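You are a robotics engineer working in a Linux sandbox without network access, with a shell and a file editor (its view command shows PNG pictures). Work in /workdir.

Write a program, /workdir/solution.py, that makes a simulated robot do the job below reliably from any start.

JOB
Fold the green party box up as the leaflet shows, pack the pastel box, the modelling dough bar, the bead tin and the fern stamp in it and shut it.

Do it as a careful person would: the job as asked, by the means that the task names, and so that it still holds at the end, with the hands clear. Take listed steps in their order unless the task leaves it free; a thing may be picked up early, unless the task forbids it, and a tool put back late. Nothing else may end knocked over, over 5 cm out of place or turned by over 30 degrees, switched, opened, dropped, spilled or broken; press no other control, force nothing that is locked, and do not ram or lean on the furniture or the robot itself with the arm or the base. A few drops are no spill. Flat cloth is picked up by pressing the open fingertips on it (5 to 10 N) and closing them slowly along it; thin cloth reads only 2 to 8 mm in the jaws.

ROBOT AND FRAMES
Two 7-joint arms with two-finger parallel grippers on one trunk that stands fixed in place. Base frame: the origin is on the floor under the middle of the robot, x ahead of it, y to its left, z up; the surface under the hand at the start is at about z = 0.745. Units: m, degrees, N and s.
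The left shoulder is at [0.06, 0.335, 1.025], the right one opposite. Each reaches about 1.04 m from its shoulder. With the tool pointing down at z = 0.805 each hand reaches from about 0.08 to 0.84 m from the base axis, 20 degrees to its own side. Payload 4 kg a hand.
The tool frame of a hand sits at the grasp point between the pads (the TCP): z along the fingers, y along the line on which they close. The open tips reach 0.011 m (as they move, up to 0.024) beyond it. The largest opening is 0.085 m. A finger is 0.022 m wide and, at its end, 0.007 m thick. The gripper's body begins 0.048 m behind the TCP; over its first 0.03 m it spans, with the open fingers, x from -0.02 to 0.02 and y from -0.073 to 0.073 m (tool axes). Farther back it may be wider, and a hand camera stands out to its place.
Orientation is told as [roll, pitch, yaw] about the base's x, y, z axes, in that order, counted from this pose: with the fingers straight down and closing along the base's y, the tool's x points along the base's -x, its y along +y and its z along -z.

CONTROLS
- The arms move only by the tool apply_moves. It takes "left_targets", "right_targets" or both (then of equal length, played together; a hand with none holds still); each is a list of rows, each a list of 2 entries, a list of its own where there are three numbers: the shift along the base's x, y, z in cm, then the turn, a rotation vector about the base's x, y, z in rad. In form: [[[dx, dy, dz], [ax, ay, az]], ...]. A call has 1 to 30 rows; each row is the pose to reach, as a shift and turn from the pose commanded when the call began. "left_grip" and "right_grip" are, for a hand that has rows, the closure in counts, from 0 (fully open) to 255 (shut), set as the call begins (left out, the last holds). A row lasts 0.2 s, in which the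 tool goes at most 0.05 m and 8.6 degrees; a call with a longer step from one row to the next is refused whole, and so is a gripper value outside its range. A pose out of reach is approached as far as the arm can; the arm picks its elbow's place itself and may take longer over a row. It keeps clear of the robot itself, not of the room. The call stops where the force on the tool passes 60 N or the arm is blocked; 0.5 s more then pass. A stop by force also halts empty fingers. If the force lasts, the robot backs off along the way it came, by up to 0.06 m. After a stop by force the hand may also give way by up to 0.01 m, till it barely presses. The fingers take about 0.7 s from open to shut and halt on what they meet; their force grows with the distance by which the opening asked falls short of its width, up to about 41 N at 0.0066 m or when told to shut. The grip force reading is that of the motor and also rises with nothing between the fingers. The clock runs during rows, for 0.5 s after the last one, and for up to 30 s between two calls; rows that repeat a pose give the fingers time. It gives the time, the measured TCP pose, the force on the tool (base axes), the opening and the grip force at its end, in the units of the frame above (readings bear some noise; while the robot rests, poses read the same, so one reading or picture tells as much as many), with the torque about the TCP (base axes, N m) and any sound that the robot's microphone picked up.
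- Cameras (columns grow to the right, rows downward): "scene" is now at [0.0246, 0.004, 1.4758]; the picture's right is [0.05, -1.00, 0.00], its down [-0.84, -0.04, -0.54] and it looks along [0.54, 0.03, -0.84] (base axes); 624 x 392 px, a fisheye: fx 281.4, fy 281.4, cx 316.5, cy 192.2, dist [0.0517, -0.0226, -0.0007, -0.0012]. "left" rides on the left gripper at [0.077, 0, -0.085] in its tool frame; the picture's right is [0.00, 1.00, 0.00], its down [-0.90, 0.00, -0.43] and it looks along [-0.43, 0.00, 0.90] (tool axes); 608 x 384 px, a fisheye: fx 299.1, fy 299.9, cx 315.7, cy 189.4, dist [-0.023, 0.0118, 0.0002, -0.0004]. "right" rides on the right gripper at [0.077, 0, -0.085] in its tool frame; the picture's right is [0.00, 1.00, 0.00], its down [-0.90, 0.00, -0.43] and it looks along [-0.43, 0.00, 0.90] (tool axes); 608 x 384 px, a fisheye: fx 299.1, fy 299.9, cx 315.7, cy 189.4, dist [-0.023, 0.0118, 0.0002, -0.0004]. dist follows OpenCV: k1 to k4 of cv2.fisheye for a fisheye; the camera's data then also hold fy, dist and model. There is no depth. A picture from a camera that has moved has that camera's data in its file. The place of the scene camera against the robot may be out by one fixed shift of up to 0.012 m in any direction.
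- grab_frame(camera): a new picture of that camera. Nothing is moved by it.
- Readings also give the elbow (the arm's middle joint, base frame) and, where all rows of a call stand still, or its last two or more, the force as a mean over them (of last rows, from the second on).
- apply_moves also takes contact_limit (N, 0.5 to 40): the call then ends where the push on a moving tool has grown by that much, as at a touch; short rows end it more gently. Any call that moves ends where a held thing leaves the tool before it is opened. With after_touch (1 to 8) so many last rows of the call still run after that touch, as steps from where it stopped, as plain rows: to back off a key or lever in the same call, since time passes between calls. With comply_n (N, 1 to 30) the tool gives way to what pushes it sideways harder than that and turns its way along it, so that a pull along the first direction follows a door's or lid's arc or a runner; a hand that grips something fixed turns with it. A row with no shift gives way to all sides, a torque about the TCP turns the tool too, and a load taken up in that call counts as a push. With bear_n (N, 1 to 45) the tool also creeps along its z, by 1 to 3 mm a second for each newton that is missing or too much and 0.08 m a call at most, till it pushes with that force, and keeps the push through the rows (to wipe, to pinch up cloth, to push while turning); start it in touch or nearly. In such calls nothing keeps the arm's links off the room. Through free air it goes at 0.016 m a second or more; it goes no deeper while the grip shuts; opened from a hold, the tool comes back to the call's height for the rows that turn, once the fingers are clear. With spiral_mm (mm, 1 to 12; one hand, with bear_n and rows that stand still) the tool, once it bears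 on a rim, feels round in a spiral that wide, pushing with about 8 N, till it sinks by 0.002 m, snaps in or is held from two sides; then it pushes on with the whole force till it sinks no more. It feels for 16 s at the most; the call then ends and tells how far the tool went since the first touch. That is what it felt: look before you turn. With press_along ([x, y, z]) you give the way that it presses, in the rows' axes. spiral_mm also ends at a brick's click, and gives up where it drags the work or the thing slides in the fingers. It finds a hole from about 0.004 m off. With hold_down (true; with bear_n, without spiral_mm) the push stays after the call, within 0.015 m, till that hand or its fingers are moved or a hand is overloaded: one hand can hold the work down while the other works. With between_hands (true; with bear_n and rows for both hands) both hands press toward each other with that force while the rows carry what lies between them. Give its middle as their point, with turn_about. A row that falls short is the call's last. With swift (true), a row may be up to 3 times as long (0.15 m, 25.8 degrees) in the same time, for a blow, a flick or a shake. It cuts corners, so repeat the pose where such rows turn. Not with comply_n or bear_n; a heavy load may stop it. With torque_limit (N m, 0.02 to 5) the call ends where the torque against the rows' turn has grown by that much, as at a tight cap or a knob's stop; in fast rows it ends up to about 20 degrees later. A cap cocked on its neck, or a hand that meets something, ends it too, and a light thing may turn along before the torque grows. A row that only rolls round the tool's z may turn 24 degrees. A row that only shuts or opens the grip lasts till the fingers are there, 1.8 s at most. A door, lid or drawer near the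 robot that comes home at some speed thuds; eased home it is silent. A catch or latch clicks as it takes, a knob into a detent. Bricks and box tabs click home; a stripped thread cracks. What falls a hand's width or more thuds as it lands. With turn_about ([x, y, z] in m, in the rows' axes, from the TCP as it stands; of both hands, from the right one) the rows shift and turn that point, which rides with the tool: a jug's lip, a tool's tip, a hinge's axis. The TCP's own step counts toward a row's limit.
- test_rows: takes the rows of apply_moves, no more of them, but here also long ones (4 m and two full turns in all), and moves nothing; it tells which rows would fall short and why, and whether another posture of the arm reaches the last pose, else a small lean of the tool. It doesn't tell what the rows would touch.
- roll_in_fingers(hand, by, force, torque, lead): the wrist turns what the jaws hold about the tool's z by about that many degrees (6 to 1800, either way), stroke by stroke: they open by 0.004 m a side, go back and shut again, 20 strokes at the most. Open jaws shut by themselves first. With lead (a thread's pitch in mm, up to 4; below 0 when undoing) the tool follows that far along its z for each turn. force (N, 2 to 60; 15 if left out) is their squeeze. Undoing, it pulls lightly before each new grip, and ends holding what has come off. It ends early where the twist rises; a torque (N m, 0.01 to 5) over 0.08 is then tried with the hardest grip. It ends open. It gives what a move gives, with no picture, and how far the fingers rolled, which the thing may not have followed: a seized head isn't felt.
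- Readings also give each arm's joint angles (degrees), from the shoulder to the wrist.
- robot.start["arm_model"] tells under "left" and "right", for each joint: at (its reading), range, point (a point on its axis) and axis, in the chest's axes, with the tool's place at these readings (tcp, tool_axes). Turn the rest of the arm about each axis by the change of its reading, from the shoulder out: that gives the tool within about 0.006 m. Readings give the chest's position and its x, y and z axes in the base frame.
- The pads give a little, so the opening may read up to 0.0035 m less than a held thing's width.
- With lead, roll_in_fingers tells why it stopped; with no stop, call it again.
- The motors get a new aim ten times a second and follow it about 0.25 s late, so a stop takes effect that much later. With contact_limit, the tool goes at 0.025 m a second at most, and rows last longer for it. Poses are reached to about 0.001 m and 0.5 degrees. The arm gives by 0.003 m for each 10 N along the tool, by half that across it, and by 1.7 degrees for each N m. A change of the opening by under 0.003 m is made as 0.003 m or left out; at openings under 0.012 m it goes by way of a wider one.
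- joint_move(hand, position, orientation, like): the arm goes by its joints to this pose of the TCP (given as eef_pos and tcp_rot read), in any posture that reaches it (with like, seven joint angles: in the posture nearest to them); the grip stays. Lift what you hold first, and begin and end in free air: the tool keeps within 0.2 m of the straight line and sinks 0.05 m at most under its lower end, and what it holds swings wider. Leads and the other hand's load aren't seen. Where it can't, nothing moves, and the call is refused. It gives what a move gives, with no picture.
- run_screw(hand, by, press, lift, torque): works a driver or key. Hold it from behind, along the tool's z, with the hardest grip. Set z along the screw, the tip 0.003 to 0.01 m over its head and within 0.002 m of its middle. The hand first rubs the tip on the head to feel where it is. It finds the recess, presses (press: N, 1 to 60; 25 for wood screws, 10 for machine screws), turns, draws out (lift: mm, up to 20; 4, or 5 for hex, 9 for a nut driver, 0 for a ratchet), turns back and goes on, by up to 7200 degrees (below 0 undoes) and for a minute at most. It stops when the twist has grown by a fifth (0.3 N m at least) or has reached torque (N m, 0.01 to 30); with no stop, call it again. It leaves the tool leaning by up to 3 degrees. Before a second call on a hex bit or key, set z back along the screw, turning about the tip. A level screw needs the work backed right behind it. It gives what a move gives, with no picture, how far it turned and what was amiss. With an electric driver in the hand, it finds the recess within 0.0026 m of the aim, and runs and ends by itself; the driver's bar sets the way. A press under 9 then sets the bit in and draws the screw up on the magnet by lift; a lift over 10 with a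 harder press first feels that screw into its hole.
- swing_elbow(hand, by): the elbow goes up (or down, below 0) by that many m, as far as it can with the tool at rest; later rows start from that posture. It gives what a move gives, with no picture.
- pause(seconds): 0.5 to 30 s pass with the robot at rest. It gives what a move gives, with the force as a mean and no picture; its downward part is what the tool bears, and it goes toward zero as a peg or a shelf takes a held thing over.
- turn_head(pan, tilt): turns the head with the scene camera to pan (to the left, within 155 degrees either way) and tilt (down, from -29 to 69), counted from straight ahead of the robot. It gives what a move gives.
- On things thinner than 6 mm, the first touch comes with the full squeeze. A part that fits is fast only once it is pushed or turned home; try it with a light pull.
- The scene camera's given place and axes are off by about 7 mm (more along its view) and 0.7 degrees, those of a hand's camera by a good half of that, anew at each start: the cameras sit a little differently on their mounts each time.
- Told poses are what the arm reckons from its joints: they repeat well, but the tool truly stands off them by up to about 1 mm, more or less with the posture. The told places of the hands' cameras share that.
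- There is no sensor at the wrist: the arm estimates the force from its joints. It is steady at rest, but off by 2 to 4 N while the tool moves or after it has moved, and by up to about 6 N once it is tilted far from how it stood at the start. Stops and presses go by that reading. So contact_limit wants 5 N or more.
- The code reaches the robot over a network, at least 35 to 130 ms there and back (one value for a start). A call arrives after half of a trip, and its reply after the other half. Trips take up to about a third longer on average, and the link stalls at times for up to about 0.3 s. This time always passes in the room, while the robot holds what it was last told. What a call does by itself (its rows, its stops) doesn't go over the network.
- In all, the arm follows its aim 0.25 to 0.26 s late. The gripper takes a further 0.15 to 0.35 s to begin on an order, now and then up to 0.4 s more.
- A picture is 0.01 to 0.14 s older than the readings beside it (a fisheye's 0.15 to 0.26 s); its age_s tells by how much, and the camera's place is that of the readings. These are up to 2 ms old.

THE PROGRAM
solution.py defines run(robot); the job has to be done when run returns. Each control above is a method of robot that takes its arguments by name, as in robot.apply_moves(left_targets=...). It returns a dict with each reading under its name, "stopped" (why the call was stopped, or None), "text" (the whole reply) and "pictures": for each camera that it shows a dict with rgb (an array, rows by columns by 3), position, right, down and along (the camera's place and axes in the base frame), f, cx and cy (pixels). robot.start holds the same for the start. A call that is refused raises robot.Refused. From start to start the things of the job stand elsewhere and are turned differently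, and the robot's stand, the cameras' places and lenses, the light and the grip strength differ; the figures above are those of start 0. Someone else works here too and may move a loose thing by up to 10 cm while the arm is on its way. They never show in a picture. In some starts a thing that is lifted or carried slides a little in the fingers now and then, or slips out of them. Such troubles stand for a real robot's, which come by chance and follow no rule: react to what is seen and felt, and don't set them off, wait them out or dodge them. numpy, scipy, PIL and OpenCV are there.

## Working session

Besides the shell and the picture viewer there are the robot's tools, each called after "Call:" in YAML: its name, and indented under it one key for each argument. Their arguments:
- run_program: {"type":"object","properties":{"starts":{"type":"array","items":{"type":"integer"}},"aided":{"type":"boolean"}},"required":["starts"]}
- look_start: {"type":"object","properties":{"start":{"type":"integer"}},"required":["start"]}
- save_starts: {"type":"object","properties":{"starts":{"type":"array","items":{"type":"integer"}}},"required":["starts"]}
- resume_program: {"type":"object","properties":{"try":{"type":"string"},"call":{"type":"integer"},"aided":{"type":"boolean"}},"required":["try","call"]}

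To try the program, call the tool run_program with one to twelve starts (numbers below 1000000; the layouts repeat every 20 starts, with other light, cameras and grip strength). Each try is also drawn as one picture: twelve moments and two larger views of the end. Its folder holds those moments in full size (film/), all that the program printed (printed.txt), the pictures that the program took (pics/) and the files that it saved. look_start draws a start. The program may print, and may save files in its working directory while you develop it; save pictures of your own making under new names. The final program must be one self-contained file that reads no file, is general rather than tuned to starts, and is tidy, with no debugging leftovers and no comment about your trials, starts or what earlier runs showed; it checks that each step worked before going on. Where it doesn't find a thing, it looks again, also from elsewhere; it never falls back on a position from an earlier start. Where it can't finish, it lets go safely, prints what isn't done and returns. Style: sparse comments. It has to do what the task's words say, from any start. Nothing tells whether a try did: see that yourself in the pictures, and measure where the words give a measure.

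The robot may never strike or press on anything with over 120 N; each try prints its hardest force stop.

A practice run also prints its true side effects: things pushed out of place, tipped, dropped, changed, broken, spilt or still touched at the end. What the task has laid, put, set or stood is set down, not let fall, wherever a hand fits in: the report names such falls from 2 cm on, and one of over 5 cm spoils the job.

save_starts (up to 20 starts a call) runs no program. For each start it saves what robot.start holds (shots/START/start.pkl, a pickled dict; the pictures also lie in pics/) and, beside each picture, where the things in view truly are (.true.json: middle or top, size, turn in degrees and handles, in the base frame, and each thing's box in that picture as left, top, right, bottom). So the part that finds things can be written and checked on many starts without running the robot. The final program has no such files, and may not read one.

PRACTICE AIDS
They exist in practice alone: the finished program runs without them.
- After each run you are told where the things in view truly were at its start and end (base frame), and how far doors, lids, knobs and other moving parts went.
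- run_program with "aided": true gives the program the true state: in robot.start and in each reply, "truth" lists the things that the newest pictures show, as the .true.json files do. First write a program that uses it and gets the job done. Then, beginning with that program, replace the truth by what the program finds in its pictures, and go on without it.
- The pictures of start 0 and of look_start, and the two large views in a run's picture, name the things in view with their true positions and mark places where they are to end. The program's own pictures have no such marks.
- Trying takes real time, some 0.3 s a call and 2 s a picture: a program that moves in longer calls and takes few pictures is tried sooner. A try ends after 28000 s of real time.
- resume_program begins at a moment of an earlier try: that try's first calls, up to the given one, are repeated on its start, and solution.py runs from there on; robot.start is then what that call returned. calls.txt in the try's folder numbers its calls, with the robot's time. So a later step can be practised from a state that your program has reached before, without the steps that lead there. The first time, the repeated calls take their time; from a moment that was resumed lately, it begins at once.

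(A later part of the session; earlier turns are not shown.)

View /workdir/pics/a.png

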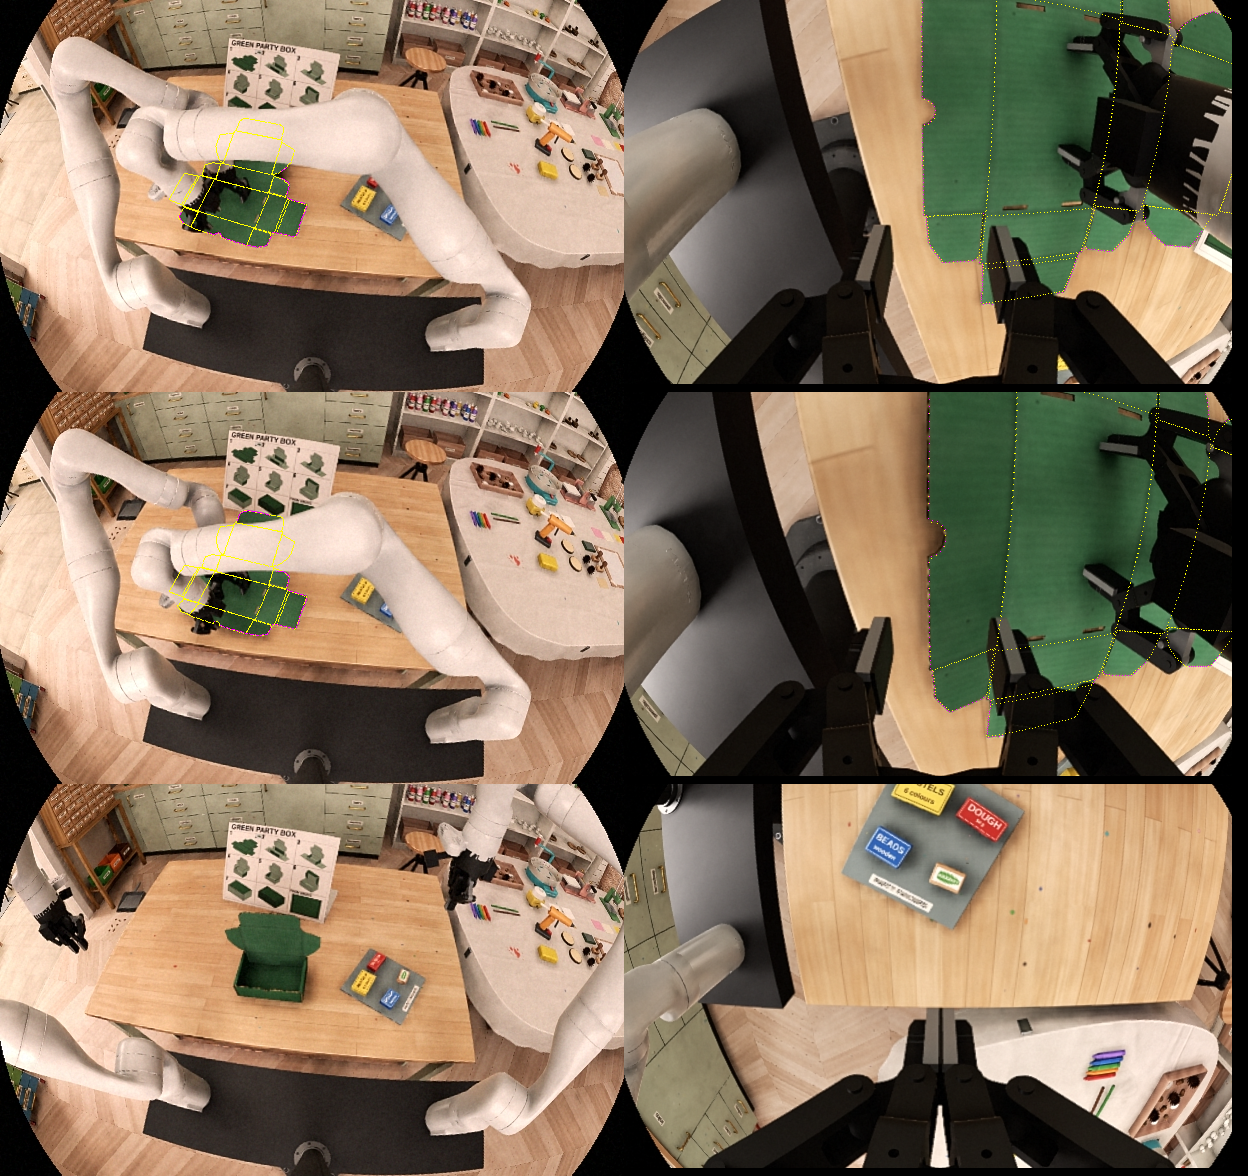

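```bash
cd /workdir; ls; ls dev; wc -l dev/p*.py; cat B
```

```text
B
L
LL
R
S
V
dev
pics
runs
shots
solution.py
start0
_resume.py
base0.py
cal048.pkl
cam.py
drop_t.py
geo.py
grip.py
iksim.py
kin.py
lab.py
lab2.py
layouts.json
layouts.py
off.py
ortho.npy
ortho.py
p1_geom.py
p2_vision.py
p3_arms.py
p4_plan.py
p5_base.py
p6_fold.py
p7_pack.py
p8_close.py
p9_run.py
shim.py
steps.py
steps_prefold.py
steps_v1.py
t_cal.py
t_cal2.py
t_items.py
t_outline.py
t_plan.py
t_reach.py
t_search.py
t_stamp.py
t_stamp2.py
t_wrists.py
tops.py
x.py
x_survey.py
  123 dev/p1_geom.py
  254 dev/p2_vision.py
  150 dev/p3_arms.py
   64 dev/p4_plan.py
  172 dev/p5_base.py
  285 dev/p6_fold.py
  232 dev/p7_pack.py
  107 dev/p8_close.py
   35 dev/p9_run.py
 1422 total
#!/bin/bash
# ./B [extra.py] builds a logging version; ./B final builds the clean one
cd /workdir
if [ "$1" = final ]; then cat dev/p[0-9]_*.py > solution.py; else cat dev/p[0-9]_*.py dev/shim.py $1 > solution.py; fi
python3 -c "import ast;ast.parse(open('solution.py').read())" && wc -l solution.py
```

```bash
cd /workdir; cat dev/p1_geom.py dev/p2_vision.py
```

```text
"""Folds the green party box from its flat blank, packs the four favours in it and shuts it.

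Lengths are in mm, angles in degrees and heights count from the table top. The box frame has its
origin in the middle of the base panel, u toward the right wall and v toward the lid.
"""
from collections import namedtuple

import cv2
import numpy as np
from scipy.spatial.transform import Rotation as Rot

TABLE = 745.0
DOWN = np.diag([-1.0, 1.0, -1.0])
FRONT, BACK = -90, 90
SIDE = {'left': -1, 'right': 1}
OTHER = {'left': 'right', 'right': 'left'}
HALF = 1.5  # half the card's thickness
BOARD, FLOOR = 9, 3  # the heights at which the favours lie, first on their board and then in the box

# colours: ranges of hue, each with its least saturation; label: the size of the coloured part if it is only a print;
# grip: which side of the size the jaws span; spot: its place in the box; lean: the hand's lean away from the lid.
Item = namedtuple('Item', 'name size colours label grip spot lean')
ITEMS = (Item('pastel box', (72, 48, 17), ((38, 72, 0.25), (44, 72, 0.25)), None, 1, (-42, 22), 15),
         Item('modelling dough bar', (66, 32, 18), ((-30, 9, 0.18), (-25, 15, 0.3)), None, 0, (35, -30), 0),
         Item('bead tin', (56, 40, 17), ((198, 245, 0.24), (198, 245, 0.38)), None, 0, (35, 22), 15),
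         Item('fern stamp', (44, 30, 18), ((70, 150, 0.07), (70, 150, 0.15)), (31, 12), 0, (-44, -36), 0))


class Trouble(Exception):
    """A step did not work out."""


def sin(deg):
    return np.sin(np.radians(deg))


def cos(deg):
    return np.cos(np.radians(deg))


def wrap(deg, period=360):
    return (deg + period / 2) % period - period / 2


def rot(vector):
    return Rot.from_rotvec(np.radians(vector)).as_matrix()


def rotvec(matrix):
    return np.degrees(Rot.from_matrix(matrix).as_rotvec())


def tool(camera, lean_u=0, lean_v=0):
    """Fingers down, the hand camera at that bearing from +u, the wrist leaning toward +u and +v."""
    return rot([-lean_v, lean_u, 0]) @ rot([0, 0, camera + 180]) @ DOWN


def tip_length(width):
    """How far the fingertips reach past the TCP at this opening."""
    return float(np.interp(width, [0, 20, 42, 64, 85], [24, 23.8, 22, 17.8, 11]))


class Frame:
    """A frame that lies on the table."""

    def __init__(self, x, y, yaw):
        self.x, self.y, self.yaw = x, y, yaw
        self.origin, self.axes = np.array([x, y, 0.0]), rot([0, 0, yaw])

    def world(self, points):
        return np.asarray(points, float) @ self.axes.T + self.origin

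    def local(self, points):
        return (np.asarray(points, float) - self.origin) @ self.axes

    def pose(self, point, turn, part=(0, 0, 24)):
        """The TCP pose that puts `part` of the hand (tool axes) at `point`."""
        turn = self.axes @ turn
        return self.world(point) - turn @ np.array(part, float), turn


WORLD = Frame(0, 0, 0)


def make_panels():
    """name -> (parent, point on the hinge, hinge axis, outline), as laid out in the flat blank."""
    def both(half):
        return half + [(-u, v) for u, v in half[::-1]]

    notch = [(11 * cos(a), -119.5 + 11 * sin(a)) for a in (72, 36, 0)]
    panels = {
        'base': (None, None, None, both([(98.3, -61.5), (98.3, 61.5)])),
        'front': ('base', (0, -61.5), (-1, 0), both(notch + [(95, -119.5), (95, -61.5)])),
        'back': ('base', (0, 61.5), (1, 0), both([(95, 61.5), (95, 120.5)])),
        'lid': ('back', (0, 120.5), (1, 0), both([(87.3, 120.5), (87.3, 240.5)])),
        'flap': ('lid', (0, 240.5), (1, 0), both([(82, 240.5), (82, 271), (79, 281), (72, 288), (61, 291.7)])),
    }
    ear = [(95, 64), (147, 64), (151.6, 69), (151.6, 101), (127, 115), (95, 117)]
    wing = [(87.3, 122), (101, 127), (113, 137), (125, 153), (136, 173), (136, 215), (87.3, 232)]
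    for side, k in SIDE.items():
        for name, parent, outline in (
                ('back ear', 'back', ear),
                ('front ear', 'front', [(u, -v) for u, v in ear]),
                ('wall', 'base', [(98.3, -61.5), (157.5, -61.5), (157.5, 61.5), (98.3, 61.5)]),
                ('top', side + ' wall', [(157.5, -58), (164.7, -58), (164.7, 58), (157.5, 58)]),
                ('inner', side + ' top', [(164.7, -58), (220, -55), (220, 55), (164.7, 58)]),
                ('wing', 'lid', wing)):
            panels[f'{side} {name}'] = (parent, (k * outline[0][0], 0), (0, -k), [(k * u, v) for u, v in outline])
    return panels


PANELS = make_panels()


def panel_frames(state):
    """name -> (rotation, shift) from the flat blank to the world, for a pose and crease angles."""
    frames = {'base': (rot([0, 0, state['yaw']]), np.array([state['x'], state['y'], HALF]))}
    for name, (parent, point, axis, _) in PANELS.items():
        if parent:
            turn, shift = frames[parent]
            fold, point = rot(np.array([*axis, 0]) * state[name]), np.array([*point, 0.0])
            frames[name] = (turn @ fold, turn @ (point - fold @ point) + shift)
    return frames


class View:
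    """One picture with its camera. The camera's mounting error is part of the state."""

    def __init__(self, camera, picture):
        self.camera, self.lens = camera, picture
        self.rgb = np.asarray(picture['rgb'], np.float32)
        self.origin = np.array(picture['position']) * 1000 - [0, 0, TABLE]
        self.axes = np.array([picture[key] for key in ('right', 'down', 'along')])
        r, g, b = np.moveaxis(cv2.GaussianBlur(self.rgb, (0, 0), 0.7), -1, 0)
        card = ((g - r) > 0.07 * (g + r) + 3) & ((g - b) > 0.04 * (g + b) + 2)
        other = (np.maximum(r, b) > 60) & (r > 0.97 * g) & (r > 1.12 * b)
        self.evidence = card.astype(np.float32) - other

    def placed(self, state):
        error = np.array([state[self.camera, i] for i in range(6)])
        return self.origin + error[3:] @ self.axes, rot(error[:3]) @ self.axes

    def project(self, points, state):
        origin, axes = self.placed(state)
        x, y, z = np.moveaxis((points - origin) @ axes.T, -1, 0)
        r = np.hypot(x, y) + 1e-9
        angle = np.arctan2(r, z)
        angle = angle * np.polyval([*self.lens['dist'][::-1], 1], np.minimum(angle, 1.4) ** 2)
        return np.stack([self.lens['cx'] + self.lens['f'] * angle * x / r,
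                         self.lens['cy'] + self.lens['fy'] * angle * y / r], -1)

    def sample(self, image, pixels):
        pixels = pixels.astype(np.float32)
        return cv2.remap(image, pixels[..., 0], pixels[..., 1], cv2.INTER_LINEAR)


CELL = 4
MAP_X, MAP_Y = np.meshgrid(np.arange(120, 1000, CELL), np.arange(-700, 800, CELL), indexing='ij')
MAP = np.stack([MAP_X, MAP_Y, 0 * MAP_X], -1).astype(float)


def new_state():
    state = {name: 0.0 for name in ('x', 'y', 'yaw', *PANELS)}
    state.update({(camera, i): 0.0 for camera in ('scene', *SIDE) for i in range(6)})
    return state


def search(view, state, yaws):
    """The box's pose from anywhere on the table, by matching its shape in a view from above."""
    seen = view.sample(view.evidence, view.project(MAP + [0, 0, 2 * HALF], state))
    eye, reach, best = view.placed(state)[0], 110, (-np.inf, None)
    for yaw in yaws:
        shape = np.zeros((2 * reach + 1,) * 2, np.uint8)
        for name, (turn, shift) in panel_frames({**state, 'yaw': yaw}).items():
            corners = np.array([(u, v, 0) for u, v in PANELS[name][3]]) @ turn.T + shift
            cast = eye + (corners - eye) * (eye[2] / (eye[2] - corners[:, 2:]))
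            cells = (cast[:, :2] - [state['x'], state['y']]) / CELL + reach
            cv2.fillPoly(shape, [np.round(cells[:, ::-1]).astype(np.int32)], 1)
        rim = cv2.dilate(shape, np.ones((11, 11), np.uint8)) - shape
        score = cv2.filter2D(seen, -1, shape - rim.astype(np.float32), borderType=cv2.BORDER_CONSTANT)
        i, j = np.unravel_index(score.argmax(), score.shape)
        match = score[i, j] / (shape.sum() + rim.sum())
        if match > best[0]:
            best = match, {'x': float(MAP_X[i, j]), 'y': float(MAP_Y[i, j]), 'yaw': float(yaw)}
    return best


def rim_points(outline, spacing=4):
    """Points all round an outline, and the same a little way outside it."""
    corners = np.array([(u, v, 0) for u, v in outline])
    sense = np.sign(cv2.contourArea(np.float32(outline), True))
    points, outward = [], []
    for a, b in zip(corners, np.roll(corners, -1, 0)):
        length = np.linalg.norm(b - a)
        n = int(np.ceil(length / spacing))
        points += [a + (b - a) * (i + 0.5) / n for i in range(n)]
        outward += [np.cross(b - a, [0, 0, sense]) / length] * n
    return np.array(points), np.array(outward)


RIMS = {name: rim_points(panel[3]) for name, panel in PANELS.items()}
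OWNER = np.concatenate([[i] * len(rim[0]) for i, rim in enumerate(RIMS.values())])
RIM, OUTWARD = (np.vstack(part) for part in zip(*RIMS.values()))


def placed_points(state, owner, points):
    turns, shifts = (np.array(part) for part in zip(*panel_frames(state).values()))
    return np.einsum('nij,nj->ni', turns[owner], points) + shifts[owner]


def silhouette(view, state):
    """The rims of the faces that are turned to the camera, and their mask at twice the picture's size."""
    eye = view.placed(state)[0]
    facing = np.array([np.sign((eye - shift) @ turn[:, 2]) for turn, shift in panel_frames(state).values()])
    points = RIM + np.outer(facing[OWNER], [0, 0, HALF])
    pixels = view.project(placed_points(state, OWNER, points), state)
    mask = np.zeros(2 * np.array(view.rgb.shape[:2]), np.uint8)
    for i in range(len(PANELS)):
        cv2.fillPoly(mask, [np.round(pixels[OWNER == i] * 16 + 4).astype(np.int32)], 1, shift=3)
    return points, pixels, mask


def box_mask(view, state):
    mask = cv2.resize(silhouette(view, state)[2], view.rgb.shape[1::-1])
    return cv2.dilate(mask, np.ones((5, 5), np.uint8))


def match_edges(view, state, reach):
    """Seeks the green card's edge within `reach` pixels of the model's outline.

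    Returns (panel, point on it, pixel found, edge normal) and how many points lay in plain view.
    """
    points, pixels, mask = silhouette(view, state)
    along = view.project(placed_points(state, OWNER, points + np.cross(OUTWARD, [0, 0, 1])), state) - pixels
    out = view.project(placed_points(state, OWNER, points + OUTWARD), state) - pixels
    length = np.linalg.norm(along, axis=1, keepdims=True)
    normal = along[:, ::-1] * [1, -1] / length
    normal *= np.sign(np.sum(normal * out, 1, keepdims=True))
    ray = lambda steps: pixels[:, None] + normal[:, None] * np.array(steps)[:, None]
    covered = view.sample(mask, ray([-3, -1.5, 1.5, 3, 4.5]) * 2 + 0.5) > 0
    use = covered[:, :2].all(1) & ~covered[:, 2:].any(1)
    steps = np.arange(-reach - 3, reach + 3.1, 0.5)
    colour, evidence = view.sample(view.rgb, ray(steps))[use], view.sample(view.evidence, ray(steps))[use]
    green = colour[..., 1] - colour[..., 0]
    inner, outer = green[:, :-12], green[:, 12:]
    good = (evidence[:, :-12] > 0.5) & (evidence[:, 12:] < 0.1) & (colour[:, 12:, 0] > 55) & (inner - outer > 14)
    share = np.lib.stride_tricks.sliding_window_view(green, 13, axis=1) - outer[..., None]
    shift = 0.5 * np.clip(share / np.maximum(inner - outer, 1)[..., None], -0.3, 1.3).sum(-1) - 3.25
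    good &= np.abs(shift) < 0.6
    pick = np.where(good, np.abs(steps[6:-6]) + np.abs(shift) * 2, np.inf).argmin(1)
    row = np.arange(len(pick))
    found, offset = good[row, pick], steps[6:-6][pick] + shift[row, pick]
    plain = (np.abs(view.sample(view.evidence, ray([-3, 3]))[use]) > 0.5).all(1)
    target = pixels[use] + normal[use] * offset[:, None]
    return (OWNER[use][found], points[use][found], target[found], normal[use][found]), int((plain | found).sum())


def fit(views, state, free, reaches=(10, 6, 4, 2.5, 2.5)):
    """Fits the model's outline to the pictures. `free` gives each unknown's expected spread.

    Returns the new state, the share of the visible outline that fits and the spreads that remain.
    """
    keys, spread = list(free), np.array(list(free.values()), float)
    at = lambda delta: {**state, **{key: state[key] + d for key, d in zip(keys, delta)}}
    delta = np.zeros(len(keys))
    for reach in reaches:
        matches, visible = zip(*(match_edges(view, at(delta), reach) for view in views))

        def misfit(delta):
            now = at(delta)
            return np.concatenate([np.sum((view.project(placed_points(now, owner, points), now) - target) * normal, 1)
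                                   for view, (owner, points, target, normal) in zip(views, matches)])

        error = misfit(delta)
        slope = np.column_stack([(misfit(delta + 0.05 * e) - error) / 0.05 for e in np.eye(len(keys))])
        step = np.zeros(len(keys))
        for _ in range(5):
            weight = 0.5 / (1 + ((error + slope @ step) / (0.25 * reach)) ** 2) ** 2
            information = slope.T * weight @ slope + np.diag(spread ** -2)
            step = -np.linalg.solve(information, slope.T @ (weight * error) + delta / spread ** 2)
        delta = delta + step
    share = np.sum(np.abs(misfit(delta)) < 1.3) / max(sum(visible), 30)
    return at(delta), share, dict(zip(keys, np.sqrt(np.diag(np.linalg.inv(information)))))


POSE = {'x': 30, 'y': 30, 'yaw': 10}


def mounting(camera):
    return {(camera, i): (0.7 if i < 3 else 12 if camera == 'scene' else 5) for i in range(6)}


def survey_table(view, state):
    """The x of the table's near edge, and for each map cell the distance to the other things on it."""
    above = view.sample(view.rgb, view.project(MAP, state))
    red, blue = above[..., 0], above[..., 2]
    middle = (MAP_Y[0] > -250) & (MAP_Y[0] < 500)
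    rise = np.percentile(np.log((red[4:] + 20) / (red[:-4] + 20))[:, middle], 30, axis=1)
    x = MAP_X[2:-2, 0]
    edge = float(x[np.argmax(rise * (x > 190) * (x < 450))]) + 6

    card = view.sample(box_mask(view, state), view.project(MAP, state)) > 0
    top = (MAP_X > edge + 10) & (MAP_Y > -450) & (MAP_Y < 680) & ~card
    warmth = (red - blue) / (red + blue + 1)
    wood = np.median(warmth[top & (MAP_X < 700)])
    coloured = (warmth > wood + 0.25) | (above[..., 1] > 1.05 * red)
    strange = top & (coloured | (warmth < 0.5 * wood))
    solid = cv2.morphologyEx(np.uint8(strange & (coloured | (red < 190))), cv2.MORPH_OPEN, np.ones((4, 4), np.uint8))
    things = np.uint8(strange & (cv2.distanceTransform(1 - solid, cv2.DIST_L2, 5) < 65 / CELL))
    things = cv2.morphologyEx(things, cv2.MORPH_OPEN, np.ones((3, 3), np.uint8))
    for contour in cv2.findContours(things, cv2.RETR_EXTERNAL, cv2.CHAIN_APPROX_SIMPLE)[0]:
        cv2.fillPoly(things, [cv2.convexHull(contour)], 1)
    room = cv2.distanceTransform(1 - things, cv2.DIST_L2, 5) - cv2.distanceTransform(things, cv2.DIST_L2, 5)
    return edge, room * CELL


def room_at(room, points):
    i = np.clip(np.round((points[..., 0] - MAP_X[0, 0]) / CELL).astype(int), 0, room.shape[0] - 1)
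    j = np.clip(np.round((points[..., 1] - MAP_Y[0, 0]) / CELL).astype(int), 0, room.shape[1] - 1)
    return room[i, j]


def scan(views, state, name, angles):
    """The least and the greatest of these angles of a crease that agree with the pictures."""
    scores = np.zeros(len(angles))
    for view in views:
        evidence = cv2.resize(view.evidence, None, fx=2, fy=2)
        scores += [np.sum(evidence * silhouette(view, {**state, name: angle})[2]) / 4 for angle in angles]
    best = np.array(angles)[scores >= scores.max() - 0.06 * np.ptp(scores) - 12]
    return float(best.min()), float(best.max())


def colour_evidence(view, item, low, high, least):
    hue, saturation, value = np.moveaxis(cv2.cvtColor(view.rgb, cv2.COLOR_RGB2HSV), -1, 0)
    evidence = np.float32(((hue - low) % 360 < high - low) & (saturation > least) & (value > 15))
    if item.label:
        paper = (evidence == 0) & (saturation < 0.3) & (value > 1.05 * cv2.blur(value, (41, 41)))
        return (evidence - paper) / 1.6
    return evidence


def match_item(view, state, item, evidence, near, span, top):
    length, width, depth = (*item.label, 0) if item.label else item.size
    face = np.array([(i * length / 2, j * width / 2, 0) for i in (-1, 1) for j in (-1, 1)])
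    eye, best = view.placed(state)[0], (0, np.array([*near, 0.0]))
    for cell, span, yaws in ((2.5, span, range(0, 180, 10)), (1, (18, 18), range(-14, 15, 2))):
        centre, reach = best[1], int(60 / cell)
        x, y = np.meshgrid(*(middle + np.arange(-reach - half // cell, reach + half // cell + 1) * cell
                             for middle, half in zip(centre, span)), indexing='ij')
        seen = view.sample(evidence, view.project(np.stack([x, y, 0 * x + top], -1), state))
        gap = int((1 if item.label else 4) / cell) * 2 + 1
        seen = cv2.morphologyEx(seen, cv2.MORPH_CLOSE, np.ones((gap, gap), np.uint8))
        sunk = depth / (eye[2] - top + depth)
        best = (-np.inf, None)
        for yaw in centre[2] + np.array(yaws):
            corners = (face @ rot([0, 0, yaw]).T)[:, :2]
            corners = np.vstack([corners, corners + sunk * (eye[:2] - centre[:2] - corners)])[:, ::-1]
            shape = np.zeros((2 * reach + 1,) * 2, np.uint8)
            cv2.fillPoly(shape, [cv2.convexHull(np.int32((corners / cell + reach) * 8))], 1, shift=3)
            rim = cv2.dilate(shape, np.ones((int(5 / cell) * 2 + 1,) * 2, np.uint8)) - shape
            score = cv2.filter2D(seen, -1, np.float32(shape / shape.sum() - rim / rim.sum()))
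            score = score[reach:-reach, reach:-reach]
            i, j = np.unravel_index(score.argmax(), score.shape)
            if score[i, j] > best[0]:
                best = float(score[i, j]), np.array([x[i + reach, 0], y[0, j + reach], yaw])
    return best


def score_of(match):
    return match[0]


def find_item(view, state, item, near, span, foot=BOARD):
    """The score (1 at best) and (x, y, yaw) of an item within `span` of `near`; at another `foot`, in the box."""
    shown = 1 - box_mask(view, state) if foot == BOARD else 1
    return max((match_item(view, state, item, colour_evidence(view, item, *colour) * shown, near, span,
                           foot + item.size[2]) for colour in item.colours), key=score_of)
```

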